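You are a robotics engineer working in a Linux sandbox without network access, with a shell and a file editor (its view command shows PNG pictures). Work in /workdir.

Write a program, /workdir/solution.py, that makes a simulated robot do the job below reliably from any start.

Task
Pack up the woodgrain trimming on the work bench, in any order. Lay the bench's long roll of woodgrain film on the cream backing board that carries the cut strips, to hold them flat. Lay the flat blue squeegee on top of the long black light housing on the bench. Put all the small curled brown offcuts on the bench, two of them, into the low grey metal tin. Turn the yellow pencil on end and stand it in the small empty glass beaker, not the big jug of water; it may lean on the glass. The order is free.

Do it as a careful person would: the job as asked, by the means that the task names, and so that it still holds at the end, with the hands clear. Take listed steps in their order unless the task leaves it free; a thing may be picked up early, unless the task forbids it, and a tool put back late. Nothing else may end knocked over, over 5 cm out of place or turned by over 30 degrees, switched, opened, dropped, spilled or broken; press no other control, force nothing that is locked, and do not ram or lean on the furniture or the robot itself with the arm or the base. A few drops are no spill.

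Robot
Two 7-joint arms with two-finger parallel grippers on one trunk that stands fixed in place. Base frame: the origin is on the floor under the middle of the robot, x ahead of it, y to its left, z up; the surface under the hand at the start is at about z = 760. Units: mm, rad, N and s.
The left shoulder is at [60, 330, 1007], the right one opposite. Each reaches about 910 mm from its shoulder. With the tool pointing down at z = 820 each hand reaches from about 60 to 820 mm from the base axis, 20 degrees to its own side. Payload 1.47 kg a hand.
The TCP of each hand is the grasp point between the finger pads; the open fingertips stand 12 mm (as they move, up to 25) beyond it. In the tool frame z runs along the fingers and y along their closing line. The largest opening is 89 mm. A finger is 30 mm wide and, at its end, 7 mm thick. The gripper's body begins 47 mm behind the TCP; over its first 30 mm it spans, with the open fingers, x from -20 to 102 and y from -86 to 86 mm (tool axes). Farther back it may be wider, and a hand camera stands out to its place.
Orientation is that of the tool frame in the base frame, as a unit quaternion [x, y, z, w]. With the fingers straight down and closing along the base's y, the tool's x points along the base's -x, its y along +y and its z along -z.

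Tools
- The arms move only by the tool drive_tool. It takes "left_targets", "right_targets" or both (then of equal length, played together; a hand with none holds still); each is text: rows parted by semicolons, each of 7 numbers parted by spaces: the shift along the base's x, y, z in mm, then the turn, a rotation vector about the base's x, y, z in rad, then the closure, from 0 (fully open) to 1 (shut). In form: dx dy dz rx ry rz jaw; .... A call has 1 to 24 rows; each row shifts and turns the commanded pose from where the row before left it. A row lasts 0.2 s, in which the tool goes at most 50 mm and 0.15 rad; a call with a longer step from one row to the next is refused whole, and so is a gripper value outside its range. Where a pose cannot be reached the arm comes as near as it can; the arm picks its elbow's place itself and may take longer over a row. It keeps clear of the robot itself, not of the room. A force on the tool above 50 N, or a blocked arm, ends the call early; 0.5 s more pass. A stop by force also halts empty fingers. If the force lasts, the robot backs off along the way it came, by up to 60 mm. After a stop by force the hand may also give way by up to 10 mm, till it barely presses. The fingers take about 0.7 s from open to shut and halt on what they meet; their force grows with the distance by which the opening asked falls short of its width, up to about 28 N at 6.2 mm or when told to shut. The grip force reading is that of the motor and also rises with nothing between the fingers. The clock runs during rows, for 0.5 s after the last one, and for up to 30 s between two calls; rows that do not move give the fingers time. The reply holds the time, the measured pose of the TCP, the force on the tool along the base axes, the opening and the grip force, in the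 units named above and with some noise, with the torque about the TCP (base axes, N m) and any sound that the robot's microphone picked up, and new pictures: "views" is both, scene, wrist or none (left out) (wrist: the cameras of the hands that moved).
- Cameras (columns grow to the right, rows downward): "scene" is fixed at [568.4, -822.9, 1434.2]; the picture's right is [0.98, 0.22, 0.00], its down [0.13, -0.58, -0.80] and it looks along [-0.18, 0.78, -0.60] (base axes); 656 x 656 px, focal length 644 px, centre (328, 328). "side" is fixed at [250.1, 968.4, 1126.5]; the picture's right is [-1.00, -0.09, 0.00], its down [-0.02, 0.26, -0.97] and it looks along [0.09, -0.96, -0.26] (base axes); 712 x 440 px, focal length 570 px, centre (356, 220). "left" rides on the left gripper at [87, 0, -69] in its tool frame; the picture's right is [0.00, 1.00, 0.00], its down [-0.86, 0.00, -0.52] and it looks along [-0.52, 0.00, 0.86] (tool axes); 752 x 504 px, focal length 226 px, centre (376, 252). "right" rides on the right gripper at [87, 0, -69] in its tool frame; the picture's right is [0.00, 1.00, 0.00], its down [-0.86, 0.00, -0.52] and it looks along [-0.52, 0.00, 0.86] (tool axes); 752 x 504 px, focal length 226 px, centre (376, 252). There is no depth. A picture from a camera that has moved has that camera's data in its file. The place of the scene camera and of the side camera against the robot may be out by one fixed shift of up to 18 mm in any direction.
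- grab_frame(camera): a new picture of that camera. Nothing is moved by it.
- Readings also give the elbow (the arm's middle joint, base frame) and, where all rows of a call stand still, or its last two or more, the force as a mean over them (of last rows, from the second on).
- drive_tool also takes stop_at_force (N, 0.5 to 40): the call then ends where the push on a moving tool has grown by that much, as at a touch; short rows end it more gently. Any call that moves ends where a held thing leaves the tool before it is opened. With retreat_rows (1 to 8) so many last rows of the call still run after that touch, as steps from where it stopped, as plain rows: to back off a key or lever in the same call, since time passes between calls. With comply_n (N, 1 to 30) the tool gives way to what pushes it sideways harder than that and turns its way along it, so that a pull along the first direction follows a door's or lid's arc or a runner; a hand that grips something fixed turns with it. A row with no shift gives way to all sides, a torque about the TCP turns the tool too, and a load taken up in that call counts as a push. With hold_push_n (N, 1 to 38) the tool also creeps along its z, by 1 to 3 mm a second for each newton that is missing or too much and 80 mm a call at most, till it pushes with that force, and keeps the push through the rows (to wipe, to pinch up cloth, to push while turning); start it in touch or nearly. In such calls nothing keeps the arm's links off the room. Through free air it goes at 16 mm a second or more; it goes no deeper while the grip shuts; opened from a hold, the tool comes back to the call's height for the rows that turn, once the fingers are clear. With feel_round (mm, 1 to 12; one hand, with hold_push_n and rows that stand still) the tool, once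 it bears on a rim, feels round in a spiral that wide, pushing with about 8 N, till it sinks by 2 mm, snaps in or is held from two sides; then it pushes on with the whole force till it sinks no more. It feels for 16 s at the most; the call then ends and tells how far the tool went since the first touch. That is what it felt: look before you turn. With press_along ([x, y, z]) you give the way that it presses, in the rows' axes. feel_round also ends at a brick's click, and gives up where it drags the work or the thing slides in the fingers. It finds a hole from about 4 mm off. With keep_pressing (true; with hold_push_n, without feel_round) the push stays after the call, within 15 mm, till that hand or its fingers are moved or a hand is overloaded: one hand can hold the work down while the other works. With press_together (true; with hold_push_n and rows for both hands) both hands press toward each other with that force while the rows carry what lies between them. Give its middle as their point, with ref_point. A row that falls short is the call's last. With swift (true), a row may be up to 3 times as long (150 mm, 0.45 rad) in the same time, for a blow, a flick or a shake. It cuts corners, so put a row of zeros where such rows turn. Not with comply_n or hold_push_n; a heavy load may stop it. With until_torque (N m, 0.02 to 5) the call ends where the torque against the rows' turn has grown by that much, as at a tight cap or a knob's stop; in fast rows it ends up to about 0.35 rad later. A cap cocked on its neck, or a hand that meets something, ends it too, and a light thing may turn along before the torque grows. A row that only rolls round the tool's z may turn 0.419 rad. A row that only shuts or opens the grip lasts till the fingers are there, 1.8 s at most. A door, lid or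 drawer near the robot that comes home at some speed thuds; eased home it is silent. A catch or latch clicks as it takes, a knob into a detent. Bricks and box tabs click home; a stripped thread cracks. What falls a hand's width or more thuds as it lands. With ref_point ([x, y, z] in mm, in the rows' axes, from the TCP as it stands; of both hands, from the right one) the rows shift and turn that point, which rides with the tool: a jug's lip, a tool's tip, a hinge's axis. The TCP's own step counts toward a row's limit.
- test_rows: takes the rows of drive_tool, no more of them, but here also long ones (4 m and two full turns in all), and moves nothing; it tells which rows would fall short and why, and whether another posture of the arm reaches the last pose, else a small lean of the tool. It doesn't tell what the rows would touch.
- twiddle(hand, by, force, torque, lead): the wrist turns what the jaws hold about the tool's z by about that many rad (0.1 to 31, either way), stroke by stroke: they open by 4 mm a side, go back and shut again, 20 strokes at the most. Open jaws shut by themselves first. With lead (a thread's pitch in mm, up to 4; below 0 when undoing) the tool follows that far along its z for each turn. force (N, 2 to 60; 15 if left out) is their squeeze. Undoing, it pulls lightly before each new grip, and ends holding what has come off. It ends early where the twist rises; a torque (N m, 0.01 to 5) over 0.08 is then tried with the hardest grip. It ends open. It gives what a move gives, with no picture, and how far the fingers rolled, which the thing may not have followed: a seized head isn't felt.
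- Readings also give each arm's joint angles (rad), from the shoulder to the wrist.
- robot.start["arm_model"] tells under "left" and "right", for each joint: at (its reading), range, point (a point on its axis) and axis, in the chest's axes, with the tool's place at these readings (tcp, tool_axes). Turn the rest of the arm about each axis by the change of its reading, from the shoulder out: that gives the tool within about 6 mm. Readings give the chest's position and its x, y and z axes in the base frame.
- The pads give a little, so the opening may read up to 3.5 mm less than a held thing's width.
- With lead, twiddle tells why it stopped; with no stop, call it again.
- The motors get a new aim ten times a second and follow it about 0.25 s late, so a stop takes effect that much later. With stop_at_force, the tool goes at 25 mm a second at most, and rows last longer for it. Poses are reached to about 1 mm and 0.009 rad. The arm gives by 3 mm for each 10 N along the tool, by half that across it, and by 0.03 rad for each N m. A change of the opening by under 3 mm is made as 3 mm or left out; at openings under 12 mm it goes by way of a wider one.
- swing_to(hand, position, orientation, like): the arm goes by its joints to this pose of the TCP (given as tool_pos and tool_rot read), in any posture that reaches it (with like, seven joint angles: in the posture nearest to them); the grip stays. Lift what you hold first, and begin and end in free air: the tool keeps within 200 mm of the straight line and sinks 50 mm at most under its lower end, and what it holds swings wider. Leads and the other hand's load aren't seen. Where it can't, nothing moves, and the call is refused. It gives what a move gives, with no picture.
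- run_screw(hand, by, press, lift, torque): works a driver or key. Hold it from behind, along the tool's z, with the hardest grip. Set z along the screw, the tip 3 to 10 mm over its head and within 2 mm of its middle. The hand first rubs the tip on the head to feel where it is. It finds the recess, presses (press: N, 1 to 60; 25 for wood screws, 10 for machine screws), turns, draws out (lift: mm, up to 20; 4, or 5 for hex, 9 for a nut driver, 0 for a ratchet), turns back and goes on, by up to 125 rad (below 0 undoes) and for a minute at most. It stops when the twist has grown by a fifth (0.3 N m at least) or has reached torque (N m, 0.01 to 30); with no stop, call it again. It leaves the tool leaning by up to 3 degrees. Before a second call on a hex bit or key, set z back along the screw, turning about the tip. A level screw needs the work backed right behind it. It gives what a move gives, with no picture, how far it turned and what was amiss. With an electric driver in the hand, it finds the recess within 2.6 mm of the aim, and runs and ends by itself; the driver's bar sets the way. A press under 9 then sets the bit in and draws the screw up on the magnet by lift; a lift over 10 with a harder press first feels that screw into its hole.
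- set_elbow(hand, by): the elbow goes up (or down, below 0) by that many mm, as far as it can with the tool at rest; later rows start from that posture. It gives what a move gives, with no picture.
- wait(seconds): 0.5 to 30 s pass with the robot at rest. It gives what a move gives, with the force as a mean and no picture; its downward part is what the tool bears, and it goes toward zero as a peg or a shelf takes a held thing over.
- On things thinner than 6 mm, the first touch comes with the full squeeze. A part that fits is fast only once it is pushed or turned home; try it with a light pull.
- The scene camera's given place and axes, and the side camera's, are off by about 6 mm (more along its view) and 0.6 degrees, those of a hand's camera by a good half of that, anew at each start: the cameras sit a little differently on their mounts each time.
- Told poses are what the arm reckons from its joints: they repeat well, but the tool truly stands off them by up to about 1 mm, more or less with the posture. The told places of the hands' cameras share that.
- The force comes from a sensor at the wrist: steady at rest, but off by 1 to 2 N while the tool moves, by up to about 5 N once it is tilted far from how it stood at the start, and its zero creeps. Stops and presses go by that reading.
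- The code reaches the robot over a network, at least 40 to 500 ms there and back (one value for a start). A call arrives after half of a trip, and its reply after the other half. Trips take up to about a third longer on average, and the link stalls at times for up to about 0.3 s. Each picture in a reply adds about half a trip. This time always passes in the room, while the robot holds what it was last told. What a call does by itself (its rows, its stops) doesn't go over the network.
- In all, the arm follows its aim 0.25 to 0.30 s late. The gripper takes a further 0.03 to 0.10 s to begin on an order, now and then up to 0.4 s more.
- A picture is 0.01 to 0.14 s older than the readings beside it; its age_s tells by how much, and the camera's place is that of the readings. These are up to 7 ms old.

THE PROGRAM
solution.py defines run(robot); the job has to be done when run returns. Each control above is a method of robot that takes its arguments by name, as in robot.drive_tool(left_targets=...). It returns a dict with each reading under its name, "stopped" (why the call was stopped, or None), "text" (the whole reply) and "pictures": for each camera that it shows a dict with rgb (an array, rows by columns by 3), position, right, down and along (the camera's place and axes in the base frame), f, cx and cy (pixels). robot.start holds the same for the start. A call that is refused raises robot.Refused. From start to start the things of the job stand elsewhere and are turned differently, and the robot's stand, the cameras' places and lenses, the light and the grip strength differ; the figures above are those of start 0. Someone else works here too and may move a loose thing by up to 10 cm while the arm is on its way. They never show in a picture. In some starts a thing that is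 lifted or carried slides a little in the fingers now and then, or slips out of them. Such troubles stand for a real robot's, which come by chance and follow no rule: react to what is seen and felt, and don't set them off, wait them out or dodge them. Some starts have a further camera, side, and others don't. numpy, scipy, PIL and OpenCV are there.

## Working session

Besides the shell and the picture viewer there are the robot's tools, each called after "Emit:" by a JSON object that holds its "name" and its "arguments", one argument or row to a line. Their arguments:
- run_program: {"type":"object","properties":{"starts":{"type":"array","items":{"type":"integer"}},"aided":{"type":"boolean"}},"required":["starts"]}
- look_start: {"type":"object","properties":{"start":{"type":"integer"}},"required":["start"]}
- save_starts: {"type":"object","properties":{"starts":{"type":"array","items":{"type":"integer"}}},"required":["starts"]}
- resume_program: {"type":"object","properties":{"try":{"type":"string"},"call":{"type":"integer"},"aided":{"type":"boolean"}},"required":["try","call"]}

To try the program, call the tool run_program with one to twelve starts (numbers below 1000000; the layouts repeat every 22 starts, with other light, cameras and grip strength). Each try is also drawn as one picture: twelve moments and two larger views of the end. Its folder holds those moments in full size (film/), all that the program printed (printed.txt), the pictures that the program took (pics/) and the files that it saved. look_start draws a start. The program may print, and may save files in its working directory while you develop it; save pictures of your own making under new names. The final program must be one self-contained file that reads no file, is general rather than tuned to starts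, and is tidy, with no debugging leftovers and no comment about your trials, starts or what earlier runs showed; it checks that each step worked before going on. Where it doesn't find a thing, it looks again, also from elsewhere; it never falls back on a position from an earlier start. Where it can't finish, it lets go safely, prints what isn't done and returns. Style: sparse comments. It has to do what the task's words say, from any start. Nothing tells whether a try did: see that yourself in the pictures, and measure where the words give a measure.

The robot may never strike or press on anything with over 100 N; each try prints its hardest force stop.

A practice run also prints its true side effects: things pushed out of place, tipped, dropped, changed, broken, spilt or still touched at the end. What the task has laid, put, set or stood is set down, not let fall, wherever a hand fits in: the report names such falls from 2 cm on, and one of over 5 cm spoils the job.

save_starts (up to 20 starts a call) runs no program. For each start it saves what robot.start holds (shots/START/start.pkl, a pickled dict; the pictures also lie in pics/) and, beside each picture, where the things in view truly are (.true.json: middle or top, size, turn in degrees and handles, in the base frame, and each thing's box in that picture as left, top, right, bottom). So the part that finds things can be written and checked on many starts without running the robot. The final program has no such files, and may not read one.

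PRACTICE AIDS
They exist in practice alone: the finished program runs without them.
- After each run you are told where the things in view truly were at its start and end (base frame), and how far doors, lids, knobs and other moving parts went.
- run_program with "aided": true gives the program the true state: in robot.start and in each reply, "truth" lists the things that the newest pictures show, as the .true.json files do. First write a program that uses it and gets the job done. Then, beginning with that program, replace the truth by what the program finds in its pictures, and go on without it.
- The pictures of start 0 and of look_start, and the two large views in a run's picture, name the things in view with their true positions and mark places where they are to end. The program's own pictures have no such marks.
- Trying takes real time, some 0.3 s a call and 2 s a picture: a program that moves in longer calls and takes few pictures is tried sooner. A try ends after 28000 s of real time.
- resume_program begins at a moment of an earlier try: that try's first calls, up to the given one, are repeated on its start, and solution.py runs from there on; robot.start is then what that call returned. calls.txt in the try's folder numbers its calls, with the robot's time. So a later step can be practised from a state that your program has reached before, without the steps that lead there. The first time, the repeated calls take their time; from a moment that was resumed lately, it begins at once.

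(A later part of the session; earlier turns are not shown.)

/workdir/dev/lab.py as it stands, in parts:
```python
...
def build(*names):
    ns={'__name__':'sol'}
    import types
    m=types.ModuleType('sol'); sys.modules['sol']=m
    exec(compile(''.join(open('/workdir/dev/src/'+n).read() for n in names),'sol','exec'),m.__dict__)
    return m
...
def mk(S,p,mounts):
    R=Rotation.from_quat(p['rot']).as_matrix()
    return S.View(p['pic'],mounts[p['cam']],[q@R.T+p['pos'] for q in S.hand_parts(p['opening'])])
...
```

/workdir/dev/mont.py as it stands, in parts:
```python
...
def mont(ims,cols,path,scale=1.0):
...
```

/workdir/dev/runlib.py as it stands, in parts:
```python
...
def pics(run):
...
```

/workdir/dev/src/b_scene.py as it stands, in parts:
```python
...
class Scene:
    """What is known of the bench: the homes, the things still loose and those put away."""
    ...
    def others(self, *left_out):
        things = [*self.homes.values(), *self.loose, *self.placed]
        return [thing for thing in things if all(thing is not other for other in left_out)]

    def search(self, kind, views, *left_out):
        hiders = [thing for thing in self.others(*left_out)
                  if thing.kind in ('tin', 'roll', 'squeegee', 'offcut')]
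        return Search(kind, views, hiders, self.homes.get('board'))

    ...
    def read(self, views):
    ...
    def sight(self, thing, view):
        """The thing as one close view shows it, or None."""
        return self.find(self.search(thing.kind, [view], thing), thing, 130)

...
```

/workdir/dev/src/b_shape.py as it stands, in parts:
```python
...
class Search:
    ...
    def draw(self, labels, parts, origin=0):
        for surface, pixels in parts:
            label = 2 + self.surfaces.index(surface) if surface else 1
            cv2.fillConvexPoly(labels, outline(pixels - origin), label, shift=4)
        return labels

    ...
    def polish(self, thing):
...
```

Emit:
{"name": "run_program", "arguments": {
  "starts": [39,40,41,42,43,44,45,46,47,48,60,81]
}}

```text
start 39: the program ran to its end; ended at 394 s after 220 calls; force stops 0; side effects: none; picture: runs/015_start39/film.png
truly, at the start (base frame, mm): roll of teak film middle [459.0, 79.0, 794.0], turned -85.0 degrees; waxed backing board middle [600.0, 70.0, 762.0], turned -90.0 degrees; felt-edged squeegee middle [338.0, 518.0, 768.0], turned -84.0 degrees; bare light housing middle [856.0, 32.0, 785.0], turned 96.0 degrees; curled offcut middle [286.0, 349.0, 768.0], turned 6.0 degrees; scrap tin middle [442.0, -219.0, 785.0], turned 18.0 degrees; curled offcut middle [373.0, 123.0, 768.0], turned -45.0 degrees; pencil middle [298.0, -43.0, 764.0], turned -51.0 degrees; lab beaker middle [311.0, -217.0, 807.0], turned -16.0 degrees; short woodgrain strip middle [568.0, -67.0, 764.0], turned -90.0 degrees; narrow woodgrain strip middle [537.0, 70.0, 764.0], turned -90.0 degrees
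truly, at the end (base frame, mm): roll of teak film middle [600.0, 67.0, 800.0], turned -90.0 degrees; waxed backing board middle [600.0, 70.0, 762.0], turned -90.0 degrees; felt-edged squeegee middle [851.0, 68.0, 817.0], turned 159.0 degrees; bare light housing middle [856.0, 32.0, 785.0], turned 96.0 degrees; curled offcut middle [441.0, -232.0, 772.0], turned -13.0 degrees; scrap tin middle [442.0, -219.0, 785.0], turned 18.0 degrees; curled offcut middle [463.0, -201.0, 780.0], turned -28.0 degrees; pencil middle [306.0, -243.0, 848.0], turned -101.0 degrees; lab beaker middle [311.0, -217.0, 807.0], turned -16.0 degrees; narrow woodgrain strip middle [537.0, 70.0, 764.0], turned -90.0 degrees; short woodgrain strip middle [568.0, 207.0, 764.0], turned -90.0 degrees; long woodgrain strip middle [602.0, 70.0, 764.0], turned -90.0 degrees; wide woodgrain strip middle [648.0, 70.0, 764.0], turned -90.0 degrees; short woodgrain strip middle [568.0, -67.0, 764.0], turned -90.0 degrees; measuring jug middle [600.0, -525.0, 832.0], turned -90.0 degrees
truly, parts that move: conditioner pump slides from 0 (shut) to 13 (open) mm: -0 at the start, -0 to -0 on the way, -0 at the end; kitchen scale tare button slides from 0 (shut) to 2 (open) mm: -0 at the start, -0 to -0 on the way, -0 at the end; glass cleaner trigger turns from 0 (shut) to 20 (open) degrees: -0 at the start, -0 to -0 on the way, -0 at the end
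Trying again: the offcut is not seen where it was let go.
Not done: the offcut is not seen set down at the tin.

start 40: the program ran to its end; ended at 714 s after 368 calls; force stops 0; side effects: none; picture: runs/015_start40/film.png
truly, at the start (base frame, mm): roll of teak film middle [414.0, 120.0, 794.0], turned -90.0 degrees; waxed backing board middle [550.0, 70.0, 762.0], turned -90.0 degrees; felt-edged squeegee middle [268.0, 334.0, 768.0], turned -127.0 degrees; bare light housing middle [835.0, 60.0, 785.0], turned 77.0 degrees; curled offcut middle [356.0, 256.0, 768.0], turned -112.0 degrees; scrap tin middle [274.0, -167.0, 785.0], turned 160.0 degrees; curled offcut middle [345.0, 150.0, 768.0], turned 44.0 degrees; pencil middle [268.0, 55.0, 764.0], turned -106.0 degrees; lab beaker middle [418.0, -322.0, 807.0], turned -107.0 degrees; short woodgrain strip middle [518.0, 207.0, 764.0], turned -90.0 degrees; narrow woodgrain strip middle [487.0, 70.0, 764.0], turned -90.0 degrees; long woodgrain strip middle [552.0, 70.0, 764.0], turned -90.0 degrees; short woodgrain strip middle [518.0, -67.0, 764.0], turned -90.0 degrees; wide woodgrain strip middle [598.0, 70.0, 764.0], turned -90.0 degrees; yellow duster middle [575.0, 476.0, 761.0], its own corners [[469.0, 576.0, 761.0], [471.0, 382.0, 762.0], [668.0, 383.0, 764.0], [667.0, 577.0, 762.0]], 100% lying open
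truly, at the end (base frame, mm): roll of teak film middle [443.0, 119.0, 781.0], turned -90.0 degrees; waxed backing board middle [550.0, 70.0, 762.0], turned -90.0 degrees; felt-edged squeegee middle [829.0, 58.0, 817.0], turned -13.0 degrees; bare light housing middle [835.0, 60.0, 785.0], turned 77.0 degrees; curled offcut middle [289.0, -156.0, 772.0], turned 35.0 degrees; scrap tin middle [274.0, -167.0, 785.0], turned 160.0 degrees; curled offcut middle [276.0, -174.0, 772.0], turned 23.0 degrees; pencil middle [420.0, -341.0, 839.0], turned -83.0 degrees; lab beaker middle [418.0, -322.0, 807.0], turned -107.0 degrees; short woodgrain strip middle [518.0, 207.0, 764.0], turned -90.0 degrees; yellow duster middle [575.0, 476.0, 761.0], its own corners [[469.0, 576.0, 761.0], [471.0, 382.0, 762.0], [668.0, 383.0, 764.0], [667.0, 577.0, 762.0]], 100% lying open; measuring jug middle [550.0, -525.0, 832.0], turned -90.0 degrees; kitchen scale tare button middle [504.0, -825.0, 779.0], slid to -0.0 (shut 0.0, open 2.0); narrow woodgrain strip middle [487.0, 70.0, 764.0], turned -90.0 degrees; kitchen scale middle [590.0, -770.0, 769.0], turned -90.0 degrees
truly, parts that move: kitchen scale tare button slides from 0 (shut) to 2 (open) mm: -0 at the start, -0 to -0 on the way, -0 at the end
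Trying again: the squeegee slipped out of the fingers.
Trying again: the fingers met something above the roll.
Trying again: the roll has been moved.
Trying again: the roll has been moved.
Trying again: the roll has been moved.
Trying again: the roll has been moved.
Trying again: the roll has been moved.
Trying again: the roll has been moved.
Trying again: the offcut slipped out of the fingers.
Trying again: the right arm did not arrive (None).
Not done: the roll is not seen set down at the board.

start 41: the program ran to its end; ended at 372 s after 206 calls; force stops 0; side effects: none; picture: runs/015_start41/film.png
truly, at the start (base frame, mm): roll of teak film middle [414.0, 70.0, 794.0], turned -90.0 degrees; waxed backing board middle [550.0, 20.0, 762.0], turned -90.0 degrees; felt-edged squeegee middle [298.0, 364.0, 768.0], turned 97.0 degrees; bare light housing middle [724.0, 20.0, 785.0], turned -90.0 degrees; curled offcut middle [331.0, -49.0, 768.0], turned -135.0 degrees; scrap tin middle [417.0, -365.0, 785.0], turned -84.0 degrees; curled offcut middle [273.0, 78.0, 768.0], turned -58.0 degrees; pencil middle [263.0, -99.0, 764.0], turned 178.0 degrees; lab beaker middle [299.0, -344.0, 807.0], turned 138.0 degrees; short woodgrain strip middle [518.0, -117.0, 764.0], turned -90.0 degrees; narrow woodgrain strip middle [487.0, 20.0, 764.0], turned -90.0 degrees; short woodgrain strip middle [518.0, 157.0, 764.0], turned -90.0 degrees; long woodgrain strip middle [552.0, 20.0, 764.0], turned -90.0 degrees; wide woodgrain strip middle [598.0, 20.0, 764.0], turned -90.0 degrees
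truly, at the end (base frame, mm): roll of teak film middle [560.0, 18.0, 799.0], turned -90.0 degrees; waxed backing board middle [550.0, 20.0, 762.0], turned -90.0 degrees; felt-edged squeegee middle [727.0, 16.0, 817.0], turned -1.0 degrees; bare light housing middle [724.0, 20.0, 785.0], turned -90.0 degrees; curled offcut middle [421.0, -368.0, 772.0], turned -125.0 degrees; scrap tin middle [417.0, -365.0, 785.0], turned -84.0 degrees; curled offcut middle [435.0, -345.0, 780.0], turned 16.0 degrees; pencil middle [290.0, -359.0, 839.0], turned -132.0 degrees; lab beaker middle [299.0, -344.0, 807.0], turned 138.0 degrees; short woodgrain strip middle [518.0, 157.0, 764.0], turned -90.0 degrees; narrow woodgrain strip middle [487.0, 20.0, 764.0], turned -90.0 degrees; long woodgrain strip middle [552.0, 20.0, 764.0], turned -90.0 degrees; wide woodgrain strip middle [598.0, 20.0, 764.0], turned -90.0 degrees; measuring jug middle [550.0, -575.0, 832.0], turned -90.0 degrees; short woodgrain strip middle [518.0, -117.0, 764.0], turned -90.0 degrees; yellow duster middle [575.0, 426.0, 761.0], its own corners [[469.0, 526.0, 761.0], [471.0, 332.0, 762.0], [668.0, 333.0, 764.0], [667.0, 527.0, 762.0]], 100% lying open
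truly, parts that move: kitchen scale tare button slides from 0 (shut) to 2 (open) mm: -0 at the start, -0 to -0 on the way, -0 at the end; left bench drawer slides from 0 (shut) to 320 (open) mm: 0 at the start, 0 to 0 on the way, 0 at the end; glass cleaner trigger turns from 0 (shut) to 20 (open) degrees: -0 at the start, -0 to -0 on the way, -0 at the end
Trying again: the offcut is not seen where it was let go.
Not done: the offcut is not seen set down at the tin.

start 42: the program ran to its end; ended at 310 s after 175 calls; force stops 0; side effects: none; picture: runs/015_start42/film.png
truly, at the start (base frame, mm): roll of teak film middle [414.0, 120.0, 794.0], turned -90.0 degrees; waxed backing board middle [550.0, 70.0, 762.0], turned -90.0 degrees; felt-edged squeegee middle [286.0, 429.0, 768.0], turned 64.0 degrees; bare light housing middle [724.0, 70.0, 785.0], turned -90.0 degrees; curled offcut middle [402.0, 445.0, 768.0], turned 114.0 degrees; scrap tin middle [513.0, -283.0, 785.0], turned -7.0 degrees; curled offcut middle [222.0, 67.0, 768.0], turned -133.0 degrees; pencil middle [264.0, 23.0, 764.0], turned -88.0 degrees; lab beaker middle [363.0, -381.0, 807.0], turned -2.0 degrees; short woodgrain strip middle [518.0, 207.0, 764.0], turned -90.0 degrees; narrow woodgrain strip middle [487.0, 70.0, 764.0], turned -90.0 degrees; short woodgrain strip middle [518.0, -67.0, 764.0], turned -90.0 degrees; long woodgrain strip middle [552.0, 70.0, 764.0], turned -90.0 degrees; wide woodgrain strip middle [598.0, 70.0, 764.0], turned -90.0 degrees; yellow duster middle [575.0, 476.0, 761.0], its own corners [[469.0, 576.0, 761.0], [471.0, 382.0, 762.0], [668.0, 383.0, 764.0], [667.0, 577.0, 762.0]], 100% lying open
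truly, at the end (base frame, mm): roll of teak film middle [549.0, 66.0, 800.0], turned -90.0 degrees; waxed backing board middle [550.0, 70.0, 762.0], turned -90.0 degrees; felt-edged squeegee middle [725.0, 73.0, 817.0], turned 31.0 degrees; bare light housing middle [724.0, 70.0, 785.0], turned -90.0 degrees; curled offcut middle [516.0, -300.0, 772.0], turned 45.0 degrees; scrap tin middle [513.0, -283.0, 785.0], turned -7.0 degrees; curled offcut middle [516.0, -269.0, 772.0], turned 67.0 degrees; pencil middle [367.0, -398.0, 839.0], turned -92.0 degrees; lab beaker middle [363.0, -381.0, 807.0], turned -2.0 degrees; short woodgrain strip middle [518.0, 207.0, 764.0], turned -90.0 degrees; yellow duster middle [575.0, 476.0, 761.0], its own corners [[469.0, 576.0, 761.0], [471.0, 382.0, 762.0], [668.0, 383.0, 764.0], [667.0, 577.0, 762.0]], 100% lying open; measuring jug middle [550.0, -525.0, 832.0], turned -90.0 degrees; kitchen scale tare button middle [504.0, -825.0, 779.0], slid to -0.0 (shut 0.0, open 2.0); left bench drawer middle [387.0, 297.0, 628.0], slid to 0.0 (shut 0.0, open 320.0); narrow woodgrain strip middle [487.0, 70.0, 764.0], turned -90.0 degrees; kitchen scale middle [590.0, -770.0, 769.0], turned -90.0 degrees
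truly, parts that move: middle bench drawer slides from 0 (shut) to 320 (open) mm: 0 at the start, 0 to 0 on the way, 0 at the end; left bench drawer slides from 0 (shut) to 320 (open) mm: 0 at the start, 0 to 0 on the way, 0 at the end; kitchen scale tare button slides from 0 (shut) to 2 (open) mm: -0 at the start, -0 to -0 on the way, -0 at the end
Trying again: the squeegee has been moved.
Done: the roll, the squeegee, both offcuts and the pencil are put away.

start 43: the program ran to its end; ended at 386 s after 232 calls; force stops 0; side effects: none; picture: runs/015_start43/film.png
truly, at the start (base frame, mm): roll of teak film middle [464.0, 120.0, 794.0], turned -90.0 degrees; waxed backing board middle [600.0, 70.0, 762.0], turned -90.0 degrees; felt-edged squeegee middle [375.0, 525.0, 768.0], turned -157.0 degrees; bare light housing middle [774.0, 89.0, 785.0], turned 93.0 degrees; curled offcut middle [394.0, 256.0, 768.0], turned -100.0 degrees; scrap tin middle [459.0, -288.0, 785.0], turned 167.0 degrees; curled offcut middle [366.0, 120.0, 768.0], turned -54.0 degrees; pencil middle [287.0, 3.0, 764.0], turned -99.0 degrees; lab beaker middle [334.0, -337.0, 807.0], turned 10.0 degrees; short woodgrain strip middle [568.0, -67.0, 764.0], turned -90.0 degrees; narrow woodgrain strip middle [537.0, 70.0, 764.0], turned -90.0 degrees; long woodgrain strip middle [602.0, 70.0, 764.0], turned -90.0 degrees
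truly, at the end (base frame, mm): roll of teak film middle [598.0, 68.0, 800.0], turned -90.0 degrees; waxed backing board middle [600.0, 70.0, 762.0], turned -90.0 degrees; felt-edged squeegee middle [774.0, 84.0, 817.0], turned -177.0 degrees; bare light housing middle [774.0, 89.0, 785.0], turned 93.0 degrees; curled offcut middle [459.0, -294.0, 772.0], turned -83.0 degrees; scrap tin middle [459.0, -289.0, 785.0], turned 167.0 degrees; curled offcut middle [470.0, -268.0, 772.0], turned -120.0 degrees; pencil middle [333.0, -354.0, 839.0], turned -97.0 degrees; lab beaker middle [334.0, -337.0, 807.0], turned 10.0 degrees; short woodgrain strip middle [568.0, 207.0, 764.0], turned -90.0 degrees; yellow duster middle [625.0, 476.0, 761.0], its own corners [[519.0, 576.0, 761.0], [521.0, 382.0, 762.0], [718.0, 383.0, 764.0], [717.0, 577.0, 762.0]], 100% lying open; measuring jug middle [600.0, -525.0, 832.0], turned -90.0 degrees; narrow woodgrain strip middle [537.0, 70.0, 764.0], turned -90.0 degrees
truly, parts that move: middle bench drawer slides from 0 (shut) to 320 (open) mm: 0 at the start, 0 to 0 on the way, 0 at the end
Trying again: the squeegee slipped out of the fingers.
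Trying again: the offcut slipped out of the fingers.
Done: the roll, the squeegee, both offcuts and the pencil are put away.

start 44: the program ran to its end; ended at 328 s after 181 calls; force stops 0; side effects: none; picture: runs/015_start44/film.png
truly, at the start (base frame, mm): roll of teak film middle [403.0, 154.0, 794.0], turned 85.0 degrees; waxed backing board middle [550.0, 70.0, 762.0], turned -90.0 degrees; felt-edged squeegee middle [280.0, 374.0, 768.0], turned -171.0 degrees; bare light housing middle [724.0, 70.0, 785.0], turned -90.0 degrees; curled offcut middle [248.0, 73.0, 768.0], turned 134.0 degrees; scrap tin middle [509.0, -279.0, 785.0], turned -126.0 degrees; curled offcut middle [246.0, -62.0, 768.0], turned -127.0 degrees; pencil middle [290.0, 0.0, 764.0], turned -90.0 degrees; lab beaker middle [252.0, -331.0, 807.0], turned 50.0 degrees; short woodgrain strip middle [518.0, 207.0, 764.0], turned -90.0 degrees; narrow woodgrain strip middle [487.0, 70.0, 764.0], turned -90.0 degrees; short woodgrain strip middle [518.0, -67.0, 764.0], turned -90.0 degrees; long woodgrain strip middle [552.0, 70.0, 764.0], turned -90.0 degrees; wide woodgrain strip middle [598.0, 70.0, 764.0], turned -90.0 degrees; yellow duster middle [575.0, 476.0, 761.0], its own corners [[469.0, 576.0, 761.0], [471.0, 382.0, 762.0], [668.0, 383.0, 764.0], [667.0, 577.0, 762.0]], 100% lying open
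truly, at the end (base frame, mm): roll of teak film middle [542.0, 74.0, 799.0], turned 90.0 degrees; waxed backing board middle [550.0, 70.0, 762.0], turned -90.0 degrees; felt-edged squeegee middle [726.0, 73.0, 817.0], turned 0.0 degrees; bare light housing middle [724.0, 70.0, 785.0], turned -90.0 degrees; curled offcut middle [496.0, -287.0, 782.0], turned 153.0 degrees; scrap tin middle [509.0, -279.0, 785.0], turned -126.0 degrees; curled offcut middle [512.0, -279.0, 772.0], turned -115.0 degrees; pencil middle [246.0, -346.0, 838.0], turned -111.0 degrees; lab beaker middle [252.0, -331.0, 807.0], turned 50.0 degrees; short woodgrain strip middle [518.0, 207.0, 764.0], turned -90.0 degrees; yellow duster middle [575.0, 476.0, 761.0], its own corners [[469.0, 576.0, 761.0], [471.0, 382.0, 762.0], [668.0, 383.0, 764.0], [667.0, 577.0, 762.0]], 100% lying open; measuring jug middle [550.0, -525.0, 832.0], turned -90.0 degrees; kitchen scale tare button middle [504.0, -825.0, 779.0], slid to -0.0 (shut 0.0, open 2.0); narrow woodgrain strip middle [487.0, 70.0, 764.0], turned -90.0 degrees; kitchen scale middle [590.0, -770.0, 769.0], turned -90.0 degrees
truly, parts that move: conditioner pump slides from 0 (shut) to 13 (open) mm: -0 at the start, -0 to -0 on the way, -0 at the end; kitchen scale tare button slides from 0 (shut) to 2 (open) mm: -0 at the start, -0 to -0 on the way, -0 at the end
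Done: the roll, the squeegee, both offcuts and the pencil are put away.

start 45: the program ran to its end; ended at 568 s after 262 calls; force stops 0; side effects: none; picture: runs/015_start45/film.png
truly, at the start (base frame, mm): roll of teak film middle [414.0, 120.0, 794.0], turned -90.0 degrees; waxed backing board middle [550.0, 70.0, 762.0], turned -90.0 degrees; felt-edged squeegee middle [274.0, 351.0, 768.0], turned 81.0 degrees; bare light housing middle [791.0, 30.0, 785.0], turned 109.0 degrees; curled offcut middle [340.0, 118.0, 768.0], turned 92.0 degrees; scrap tin middle [273.0, -270.0, 785.0], turned 11.0 degrees; curled offcut middle [264.0, 145.0, 768.0], turned -71.0 degrees; pencil middle [322.0, -7.0, 764.0], turned -124.0 degrees; lab beaker middle [408.0, -281.0, 807.0], turned -103.0 degrees; short woodgrain strip middle [518.0, 207.0, 764.0], turned -90.0 degrees; narrow woodgrain strip middle [487.0, 70.0, 764.0], turned -90.0 degrees; long woodgrain strip middle [552.0, 70.0, 764.0], turned -90.0 degrees; short woodgrain strip middle [518.0, -67.0, 764.0], turned -90.0 degrees; wide woodgrain strip middle [598.0, 70.0, 764.0], turned -90.0 degrees; yellow duster middle [575.0, 476.0, 761.0], its own corners [[469.0, 576.0, 761.0], [471.0, 382.0, 762.0], [668.0, 383.0, 764.0], [667.0, 577.0, 762.0]], 100% lying open
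truly, at the end (base frame, mm): roll of teak film middle [443.0, 119.0, 781.0], turned -91.0 degrees; waxed backing board middle [550.0, 70.0, 762.0], turned -90.0 degrees; felt-edged squeegee middle [790.0, 28.0, 817.0], turned 19.0 degrees; bare light housing middle [791.0, 30.0, 785.0], turned 109.0 degrees; curled offcut middle [272.0, -272.0, 772.0], turned 110.0 degrees; scrap tin middle [273.0, -270.0, 785.0], turned 11.0 degrees; curled offcut middle [285.0, -284.0, 781.0], turned -159.0 degrees; pencil middle [403.0, -300.0, 839.0], turned -116.0 degrees; lab beaker middle [408.0, -281.0, 807.0], turned -103.0 degrees; short woodgrain strip middle [518.0, -67.0, 764.0], turned -90.0 degrees; teaspoon middle [550.0, -390.0, 767.0], turned -12.0 degrees; measuring jug middle [550.0, -525.0, 832.0], turned -90.0 degrees; narrow woodgrain strip middle [487.0, 70.0, 764.0], turned -90.0 degrees
Trying again: the fingers met something above the roll.
Trying again: the roll has been moved.
Trying again: the roll has been moved.
Trying again: the roll has been moved.
Trying again: the roll has been moved.
Trying again: the roll has been moved.
Trying again: the roll has been moved.
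Not done: the roll is not seen set down at the board.

start 46: the program ran to its end; ended at 359 s after 203 calls; force stops 0; side effects: none; picture: runs/015_start46/film.png
truly, at the start (base frame, mm): roll of teak film middle [414.0, 120.0, 794.0], turned -90.0 degrees; waxed backing board middle [550.0, 70.0, 762.0], turned -90.0 degrees; felt-edged squeegee middle [412.0, 527.0, 768.0], turned -10.0 degrees; bare light housing middle [819.0, 29.0, 785.0], turned 71.0 degrees; curled offcut middle [370.0, 383.0, 768.0], turned 21.0 degrees; scrap tin middle [389.0, -364.0, 785.0], turned -56.0 degrees; curled offcut middle [283.0, 262.0, 768.0], turned -56.0 degrees; pencil middle [325.0, -43.0, 764.0], turned 56.0 degrees; lab beaker middle [242.0, -252.0, 807.0], turned 29.0 degrees; short woodgrain strip middle [518.0, 207.0, 764.0], turned -90.0 degrees; short woodgrain strip middle [518.0, -67.0, 764.0], turned -90.0 degrees; narrow woodgrain strip middle [487.0, 70.0, 764.0], turned -90.0 degrees; long woodgrain strip middle [552.0, 70.0, 764.0], turned -90.0 degrees; wide woodgrain strip middle [598.0, 70.0, 764.0], turned -90.0 degrees; yellow duster middle [575.0, 476.0, 761.0], its own corners [[469.0, 576.0, 761.0], [471.0, 382.0, 762.0], [668.0, 383.0, 764.0], [667.0, 577.0, 762.0]], 100% lying open; sponge middle [730.0, 400.0, 776.0]
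truly, at the end (base frame, mm): roll of teak film middle [549.0, 70.0, 800.0], turned -90.0 degrees; waxed backing board middle [550.0, 70.0, 762.0], turned -90.0 degrees; felt-edged squeegee middle [818.0, 30.0, 817.0], turned -19.0 degrees; bare light housing middle [819.0, 29.0, 785.0], turned 71.0 degrees; curled offcut middle [390.0, -378.0, 772.0], turned 26.0 degrees; scrap tin middle [389.0, -364.0, 785.0], turned -56.0 degrees; curled offcut middle [294.0, 270.0, 776.0], turned 23.0 degrees; pencil middle [228.0, -259.0, 836.0], turned 31.0 degrees; lab beaker middle [242.0, -252.0, 807.0], turned 29.0 degrees; narrow woodgrain strip middle [487.0, 70.0, 764.0], turned -90.0 degrees; short woodgrain strip middle [518.0, 207.0, 764.0], turned -90.0 degrees; long woodgrain strip middle [552.0, 70.0, 764.0], turned -90.0 degrees; wide woodgrain strip middle [598.0, 70.0, 764.0], turned -90.0 degrees; short woodgrain strip middle [518.0, -67.0, 764.0], turned -90.0 degrees; measuring jug middle [550.0, -525.0, 832.0], turned -90.0 degrees; kitchen scale middle [590.0, -770.0, 769.0], turned -90.0 degrees
truly, parts that move: glass cleaner trigger turns from 0 (shut) to 20 (open) degrees: -0 at the start, -0 to -0 on the way, -0 at the end; conditioner pump slides from 0 (shut) to 13 (open) mm: -0 at the start, -0 to -0 on the way, -0 at the end; kitchen scale tare button slides from 0 (shut) to 2 (open) mm: -0 at the start, -0 to -0 on the way, -0 at the end
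Trying again: the offcut slipped out of the fingers.
Not done: the offcut is not seen set down at the tin.

start 47: the program ran to its end; ended at 598 s after 280 calls; force stops 0; side effects: none; picture: runs/015_start47/film.png
truly, at the start (base frame, mm): roll of teak film middle [400.0, 286.0, 794.0], turned 90.0 degrees; waxed backing board middle [550.0, 70.0, 762.0], turned -90.0 degrees; felt-edged squeegee middle [251.0, 218.0, 768.0], turned 1.0 degrees; bare light housing middle [734.0, 99.0, 785.0], turned -90.0 degrees; curled offcut middle [315.0, 71.0, 768.0], turned 63.0 degrees; scrap tin middle [403.0, -351.0, 785.0], turned 93.0 degrees; curled offcut middle [258.0, 109.0, 768.0], turned 126.0 degrees; pencil middle [424.0, -41.0, 764.0], turned -80.0 degrees; lab beaker middle [261.0, -275.0, 807.0], turned -51.0 degrees; short woodgrain strip middle [518.0, 207.0, 764.0], turned -90.0 degrees; narrow woodgrain strip middle [487.0, 70.0, 764.0], turned -90.0 degrees; short woodgrain strip middle [518.0, -67.0, 764.0], turned -90.0 degrees; long woodgrain strip middle [552.0, 70.0, 764.0], turned -90.0 degrees
truly, at the end (base frame, mm): roll of teak film middle [553.0, 66.0, 799.0], turned 90.0 degrees; waxed backing board middle [550.0, 70.0, 762.0], turned -90.0 degrees; felt-edged squeegee middle [733.0, 100.0, 817.0], turned 33.0 degrees; bare light housing middle [734.0, 99.0, 785.0], turned -90.0 degrees; curled offcut middle [400.0, -359.0, 772.0], turned 100.0 degrees; scrap tin middle [403.0, -351.0, 785.0], turned 93.0 degrees; curled offcut middle [391.0, -338.0, 779.0], turned 25.0 degrees; pencil middle [257.0, -293.0, 838.0], turned -110.0 degrees; lab beaker middle [261.0, -275.0, 807.0], turned -51.0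 degrees; short woodgrain strip middle [518.0, 207.0, 764.0], turned -90.0 degrees; yellow duster middle [575.0, 476.0, 761.0], its own corners [[469.0, 576.0, 761.0], [471.0, 382.0, 762.0], [668.0, 383.0, 764.0], [667.0, 577.0, 762.0]], 100% lying open; measuring jug middle [550.0, -525.0, 832.0], turned -90.0 degrees; kitchen scale tare button middle [504.0, -825.0, 779.0], slid to -0.0 (shut 0.0, open 2.0); narrow woodgrain strip middle [487.0, 70.0, 764.0], turned -90.0 degrees; kitchen scale middle [590.0, -770.0, 769.0], turned -90.0 degrees
truly, parts that move: middle bench drawer slides from 0 (shut) to 320 (open) mm: 0 at the start, 0 to 0 on the way, 0 at the end; left bench drawer slides from 0 (shut) to 320 (open) mm: 0 at the start, 0 to 0 on the way, 0 at the end; kitchen scale tare button slides from 0 (shut) to 2 (open) mm: -0 at the start, -0 to -0 on the way, -0 at the end
Trying again: the roll slipped out of the fingers.
Trying again: the right arm did not arrive (stopped in row 7 (right hand): the held thing left the tool; the commanded pose is now the measured one).
Trying again: the offcut has been moved.
Trying again: the offcut slipped out of the fingers.
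Done: the roll, the squeegee, both offcuts and the pencil are put away.

start 48: the program ran to its end; ended at 379 s after 207 calls; force stops 0; side effects: none; picture: runs/015_start48/film.png
truly, at the start (base frame, mm): roll of teak film middle [464.0, 120.0, 794.0], turned -90.0 degrees; waxed backing board middle [600.0, 70.0, 762.0], turned -90.0 degrees; felt-edged squeegee middle [373.0, 331.0, 768.0], turned -67.0 degrees; bare light housing middle [812.0, 58.0, 785.0], turned 95.0 degrees; curled offcut middle [396.0, 204.0, 768.0], turned 86.0 degrees; scrap tin middle [290.0, -111.0, 785.0], turned -175.0 degrees; curled offcut middle [406.0, 21.0, 768.0], turned 168.0 degrees; pencil middle [279.0, 139.0, 764.0], turned -100.0 degrees; lab beaker middle [303.0, -272.0, 807.0], turned -41.0 degrees; short woodgrain strip middle [568.0, -67.0, 764.0], turned -90.0 degrees; narrow woodgrain strip middle [537.0, 70.0, 764.0], turned -90.0 degrees; short woodgrain strip middle [568.0, 207.0, 764.0], turned -90.0 degrees; long woodgrain strip middle [602.0, 70.0, 764.0], turned -90.0 degrees
truly, at the end (base frame, mm): roll of teak film middle [597.0, 70.0, 800.0], turned -90.0 degrees; waxed backing board middle [600.0, 70.0, 762.0], turned -90.0 degrees; felt-edged squeegee middle [814.0, 57.0, 817.0], turned 4.0 degrees; bare light housing middle [812.0, 58.0, 785.0], turned 95.0 degrees; curled offcut middle [289.0, -109.0, 772.0], turned 88.0 degrees; scrap tin middle [290.0, -111.0, 785.0], turned -175.0 degrees; curled offcut middle [289.0, -136.0, 780.0], turned 173.0 degrees; pencil middle [300.0, -290.0, 838.0], turned -106.0 degrees; lab beaker middle [303.0, -272.0, 807.0], turned -41.0 degrees; narrow woodgrain strip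 middle [537.0, 70.0, 764.0], turned -90.0 degrees; short woodgrain strip middle [568.0, 207.0, 764.0], turned -90.0 degrees; long woodgrain strip middle [602.0, 70.0, 764.0], turned -90.0 degrees; wide woodgrain strip middle [648.0, 70.0, 764.0], turned -90.0 degrees; short woodgrain strip middle [568.0, -67.0, 764.0], turned -90.0 degrees; measuring jug middle [600.0, -525.0, 832.0], turned -90.0 degrees
truly, parts that move: conditioner pump slides from 0 (shut) to 13 (open) mm: -0 at the start, -0 to -0 on the way, -0 at the end; kitchen scale tare button slides from 0 (shut) to 2 (open) mm: -0 at the start, -0 to -0 on the way, -0 at the end; glass cleaner trigger turns from 0 (shut) to 20 (open) degrees: -0 at the start, -0 to -0 on the way, -0 at the end
Trying again: the offcut is not seen where it was let go.
Not done: the offcut is not seen set down at the tin.

start 60: the program ran to its end; ended at 453 s after 218 calls; force stops 0; side effects: none; picture: runs/015_start60/film.png
truly, at the start (base frame, mm): roll of teak film middle [399.0, 227.0, 794.0], turned 90.0 degrees; waxed backing board middle [550.0, 70.0, 762.0], turned -90.0 degrees; felt-edged squeegee middle [297.0, 359.0, 768.0], turned -159.0 degrees; bare light housing middle [724.0, 70.0, 785.0], turned -90.0 degrees; curled offcut middle [261.0, 453.0, 768.0], turned 19.0 degrees; scrap tin middle [397.0, -84.0, 785.0], turned 71.0 degrees; curled offcut middle [279.0, 270.0, 768.0], turned -49.0 degrees; pencil middle [347.0, 163.0, 764.0], turned -87.0 degrees; lab beaker middle [278.0, -382.0, 807.0], turned -29.0 degrees; short woodgrain strip middle [518.0, -67.0, 764.0], turned -90.0 degrees; narrow woodgrain strip middle [487.0, 70.0, 764.0], turned -90.0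 degrees; long woodgrain strip middle [552.0, 70.0, 764.0], turned -90.0 degrees; wide woodgrain strip middle [598.0, 70.0, 764.0], turned -90.0 degrees; short woodgrain strip middle [518.0, 207.0, 764.0], turned -90.0 degrees
truly, at the end (base frame, mm): roll of teak film middle [553.0, 75.0, 800.0], turned 90.0 degrees; waxed backing board middle [550.0, 70.0, 762.0], turned -90.0 degrees; felt-edged squeegee middle [726.0, 70.0, 817.0], turned -148.0 degrees; bare light housing middle [724.0, 70.0, 785.0], turned -90.0 degrees; curled offcut middle [401.0, -90.0, 772.0], turned -140.0 degrees; scrap tin middle [397.0, -84.0, 785.0], turned 71.0 degrees; curled offcut middle [416.0, -68.0, 780.0], turned -46.0 degrees; pencil middle [271.0, -407.0, 847.0], turned -107.0 degrees; lab beaker middle [278.0, -382.0, 807.0], turned -29.0 degrees; narrow woodgrain strip middle [487.0, 70.0, 764.0], turned -90.0 degrees; short woodgrain strip middle [518.0, 207.0, 764.0], turned -90.0 degrees; long woodgrain strip middle [552.0, 70.0, 764.0], turned -90.0 degrees; wide woodgrain strip middle [598.0, 70.0, 764.0], turned -90.0 degrees; short woodgrain strip middle [518.0, -67.0, 764.0], turned -90.0 degrees; measuring jug middle [550.0, -525.0, 832.0], turned -90.0 degrees; kitchen scale tare button middle [504.0, -825.0, 779.0], slid to -0.0 (shut 0.0, open 2.0)
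truly, parts that move: conditioner pump slides from 0 (shut) to 13 (open) mm: -0 at the start, -0 to -0 on the way, -0 at the end; kitchen scale tare button slides from 0 (shut) to 2 (open) mm: -0 at the start, -0 to -0 on the way, -0 at the end; glass cleaner trigger turns from 0 (shut) to 20 (open) degrees: -0 at the start, -0 to -0 on the way, -0 at the end
Trying again: the offcut is not seen where it was let go.
Not done: the offcut is not seen set down at the tin.

start 81: the program ran to its end; ended at 276 s after 166 calls; force stops 0; side effects: none; picture: runs/015_start81/film.png
truly, at the start (base frame, mm): roll of teak film middle [464.0, 120.0, 794.0], turned -90.0 degrees; waxed backing board middle [600.0, 70.0, 762.0], turned -90.0 degrees; felt-edged squeegee middle [439.0, 444.0, 768.0], turned 119.0 degrees; bare light housing middle [854.0, 57.0, 785.0], turned -71.0 degrees; curled offcut middle [323.0, 476.0, 768.0], turned -95.0 degrees; scrap tin middle [369.0, -321.0, 785.0], turned -154.0 degrees; curled offcut middle [407.0, -12.0, 768.0], turned 167.0 degrees; pencil middle [334.0, 92.0, 764.0], turned -21.0 degrees; lab beaker middle [334.0, -19.0, 807.0], turned 158.0 degrees; short woodgrain strip middle [568.0, -67.0, 764.0], turned -90.0 degrees; narrow woodgrain strip middle [537.0, 70.0, 764.0], turned -90.0 degrees; long woodgrain strip middle [602.0, 70.0, 764.0], turned -90.0 degrees; wide woodgrain strip middle [648.0, 70.0, 764.0], turned -90.0 degrees; short woodgrain strip middle [568.0, 207.0, 764.0], turned -90.0 degrees
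truly, at the end (base frame, mm): roll of teak film middle [601.0, 65.0, 800.0], turned -90.0 degrees; waxed backing board middle [600.0, 70.0, 762.0], turned -90.0 degrees; felt-edged squeegee middle [843.0, 97.0, 817.0], turned 161.0 degrees; bare light housing middle [854.0, 57.0, 785.0], turned -71.0 degrees; curled offcut middle [369.0, -325.0, 772.0], turned -155.0 degrees; scrap tin middle [369.0, -321.0, 785.0], turned -154.0 degrees; curled offcut middle [391.0, -320.0, 772.0], turned -171.0 degrees; pencil middle [319.0, -28.0, 837.0], turned 37.0 degrees; lab beaker middle [334.0, -19.0, 807.0], turned 158.0 degrees; short woodgrain strip middle [568.0, 207.0, 764.0], turned -90.0 degrees; yellow duster middle [625.0, 476.0, 761.0], its own corners [[519.0, 576.0, 761.0], [521.0, 382.0, 762.0], [718.0, 383.0, 764.0], [717.0, 577.0, 762.0]], 100% lying open; measuring jug middle [600.0, -525.0, 832.0], turned -90.0 degrees; narrow woodgrain strip middle [537.0, 70.0, 764.0], turned -90.0 degrees
truly, parts that move: middle bench drawer slides from 0 (shut) to 320 (open) mm: 0 at the start, 0 to 0 on the way, 0 at the end; left bench drawer slides from 0 (shut) to 320 (open) mm: 0 at the start, 0 to 0 on the way, 0 at the end; glass cleaner trigger turns from 0 (shut) to 20 (open) degrees: -0 at the start, -0 to -0 on the way, -0 at the end
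Done: the roll, the squeegee, both offcuts and the pencil are put away.
```

```bash
cd /workdir/runs; for s in 45 40; do grep -E "^# (DBG read|DBG sight roll|Trying)" 015_start$s/trace.txt | sed -E 's/^# DBG read.*(ro\([^)]*\)).*/READ \1/; s/# DBG sight roll//; s/# Trying again: //' | head -14 | tr '\n' ';'; echo; done;  grep -B14 -A8 "met something" 015_start45/trace.txt | sed 's/ T\[.*q\[[^]]*\]//' | cut -c1-200
```

```text
READ ro(408,124,270 q58); (407,124,270 q69) shift 1.5; (407,124,270 q67) shift 0.0; (411,124,270 q71) shift 4.8;the fingers met something above the roll.;READ ro(425,119,270 q61); (500,119,90 q78) shift 75.6;the roll has been moved.;READ ro(425,119,270 q61); (499,120,91 q76) shift 75.0;the roll has been moved.;READ ro(425,120,270 q61); (499,120,90 q84) shift 74.4;the roll has been moved.;
READ ro(407,125,270 q56);the squeegee slipped out of the fingers.;READ ro(408,125,270 q56); (406,125,270 q54) shift 2.0; (406,125,271 q58) shift 0.8; (409,125,270 q75) shift 3.7;the fingers met something above the roll.;READ ro(425,120,270 q61); (499,122,91 q76) shift 74.4;the roll has been moved.;READ ro(425,119,271 q60); (500,119,90 q83) shift 75.3;the roll has been moved.;READ ro(425,119,270 q61);
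43 95.3 swing_to right [409.0, 123.6, 1019.8] h90 t0 o88.8 F[-0.2, 0.2, 0.0]
44 95.3 test_rows right every row is in reach
45 95.3 grab_frame right pic15
# DBG sight roll (407,124,270 q69) shift 1.5
46 99.0 drive_tool right [408.9, 123.7, 1019.6] h90 t0 o64.0 F[-0.3, 0.1, -0.1]
47 100.6 drive_tool right [405.9, 124.0, 921.1] h90 t-0 o64.0 F[-0.4, 0.0, 0.1]
48 100.6 grab_frame right pic16
# DBG sight roll (407,124,270 q67) shift 0.0
49 104.0 drive_tool right [407.5, 124.7, 847.3] h91 t-0 o64.0 F[0.0, -0.3, 1.3]
50 104.0 grab_frame right pic17
# DBG sight roll (411,124,270 q71) shift 4.8
51 107.6 drive_tool right [411.4, 123.1, 837.4] h90 t0 o64.0 F[-0.3, 0.2, 0.0]
52 108.8 wait 
53 111.4 drive_tool right [412.1, 123.7, 817.3] h90 t0 o64.0 F[0.0, -0.2, -0.2] STOP stopped in row 9 (right hand): the force on the tool changed by as much as was asked; the commanded pose now lies o
# Trying again: the fingers met something above the roll.
54 113.1 drive_tool right [411.2, 123.8, 900.7] h90 t-0 o64.0 F[-0.4, 0.2, 0.2]
55 114.5 drive_tool right [410.7, 123.5, 1019.3] h90 t-0 o64.0 F[-0.2, 0.0, -0.3]
56 115.4 drive_tool right [410.7, 123.7, 1019.6] h90 t-0 o88.8 F[-0.3, 0.1, -0.1]
57 118.1 swing_to right [330.5, -150.3, 1040.5] h170 t0 o88.8 F[-0.4, 0.1, -0.1]
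58 118.1 grab_frame right pic18
59 121.9 swing_to right [600.5, 30.4, 1040.4] h90 t0 o88.8 F[-0.7, 0.1, -0.4]
60 121.9 grab_frame right pic19
61 126.1 swing_to right [350.5, -230.5, 1039.3] h-0 t-0 o88.8 F[-0.2, 0.5, -0.1]
```

```bash
cd /workdir/dev; grep -B1 "DBG sight roll" ../runs/015_start45/trace.txt | grep grab | head -5; cat > t15.py <<'EOF'
from lab import *
S=build('a_head.py','b_view.py','b_shape.py','b_scene.py')
P=pics('15_45'); mounts={'left':np.zeros(6),'right':np.zeros(6)}; sc=S.Scene()
sc.read([mk(S,p,mounts) for p in P[2:10]]); ims=[]
roll=[t for t in sc.others() if t.kind=='roll'][0]
v=mk(S,P[17],mounts); ims.append(draw(S,v,[sc.sight(roll,v)]))
V=[mk(S,p,mounts) for p in P[18:24]]; sc.read(V)
roll=[t for t in sc.others() if t.kind=='roll'][0]; print(roll)
v=mk(S,P[24],mounts); se=sc.search('roll',[v],roll); k=se.polish(roll); s=sc.sight(roll,v); print(k,s,P[24]['pos'])
im=draw(S,v,[k]); ims.append(draw(S,v,[s],im,(255,0,0)))
ims.append(v.picture['rgb'].copy())
ims.append(np.uint8(255*np.dstack([se.maps[0][...,0],se.maps[0][...,1],0.3*se.masks[0]])))
mont(ims,2,'m0.jpg',0.9)
EOF
python t15.py
```

```text
45 95.3 grab_frame right pic15
48 100.6 grab_frame right pic16
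50 104.0 grab_frame right pic17
72 156.0 grab_frame left pic24
89 200.3 grab_frame left pic31
Thing(kind='roll', x=np.float64(424.9114986147834), y=np.float64(118.94031723922508), yaw=np.float64(269.5927388271318), z=760.0, spin=np.float64(85.0), quality=np.float64(0.6091818967000326))
Thing(kind='roll', x=np.float64(426.91144809064434), y=np.float64(118.92610126217046), yaw=np.float64(269.5927388271318), z=760.0, spin=np.float64(85.0), quality=np.float64(0.6024870368102009)) Thing(kind='roll', x=np.float64(499.8715833471424), y=np.float64(119.23105209397511), yaw=np.float64(90.22222222222223), z=760.0, spin=np.float64(10.0), quality=np.float64(0.7821488981544676)) [424.8, 119.7, 1019.5]
```

View /workdir/dev/m0.jpg

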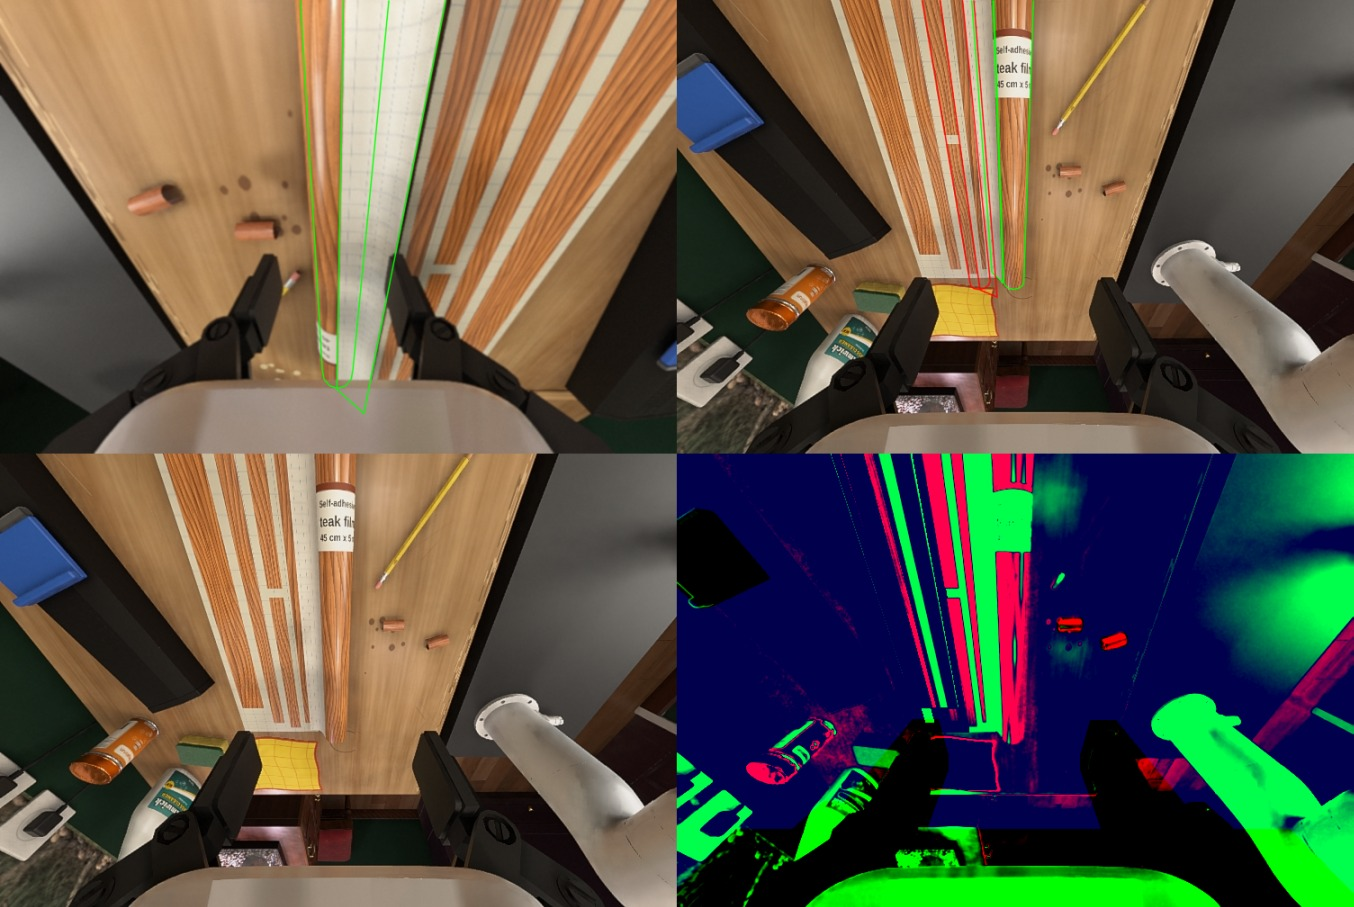

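```bash
cd /workdir/runs; grep "^# DBG read" 015_start45/trace.txt | cut -c1-75 | head -4; grep "^# DBG read" 015_start40/trace.txt | cut -c1-75 | head -4; echo; grep -h "^# DBG read" 01[45]_start*/trace.txt | grep -oE "bo\([^)]*\)" | sed -E 's/bo\([0-9]+,[0-9]+,(-?[0-9]+) q([0-9]+)\)/\1/' | sort | uniq -c; cd ../dev; cat >> t15.py <<'EOF'
print(sc.homes['board'])
mont([draw(S,v,[sc.homes['board']]),draw(S,V[0],[sc.homes['board']])],2,'m0.jpg',0.9)
EOF
python t15.py | tail -1
```

```text
# DBG read bo(549,70,270 q64) ho(790,27,109 q87) ti(272,-271,0 q88) be(408,
# DBG read bo(608,70,90 q41) ho(788,32,109 q77) ti(273,-271,0 q86) be(408,-
# DBG read bo(608,70,90 q41) ho(788,32,109 q77) ti(273,-271,0 q86) be(408,-
# DBG read bo(608,70,90 q41) ho(787,32,109 q77) ti(273,-271,0 q86) be(408,-
# DBG read bo(549,70,270 q61) ho(833,59,78 q76) ti(274,-168,0 q86) be(418,-
# DBG read bo(549,70,270 q66) ho(833,59,78 q75) ti(273,-168,0 q83) be(418,-
# DBG read bo(607,71,90 q40) ho(833,59,78 q62) ti(273,-168,0 q84) be(418,-3
# DBG read bo(607,71,90 q40) ho(833,59,78 q62) ti(273,-168,0 q86) be(418,-3

     77 270
     18 90
Thing(kind='board', x=np.float64(608.0), y=np.float64(70.0), yaw=np.float64(90.0), z=760.0, spin=np.float64(0.0), quality=np.float64(0.407671169299286))
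```

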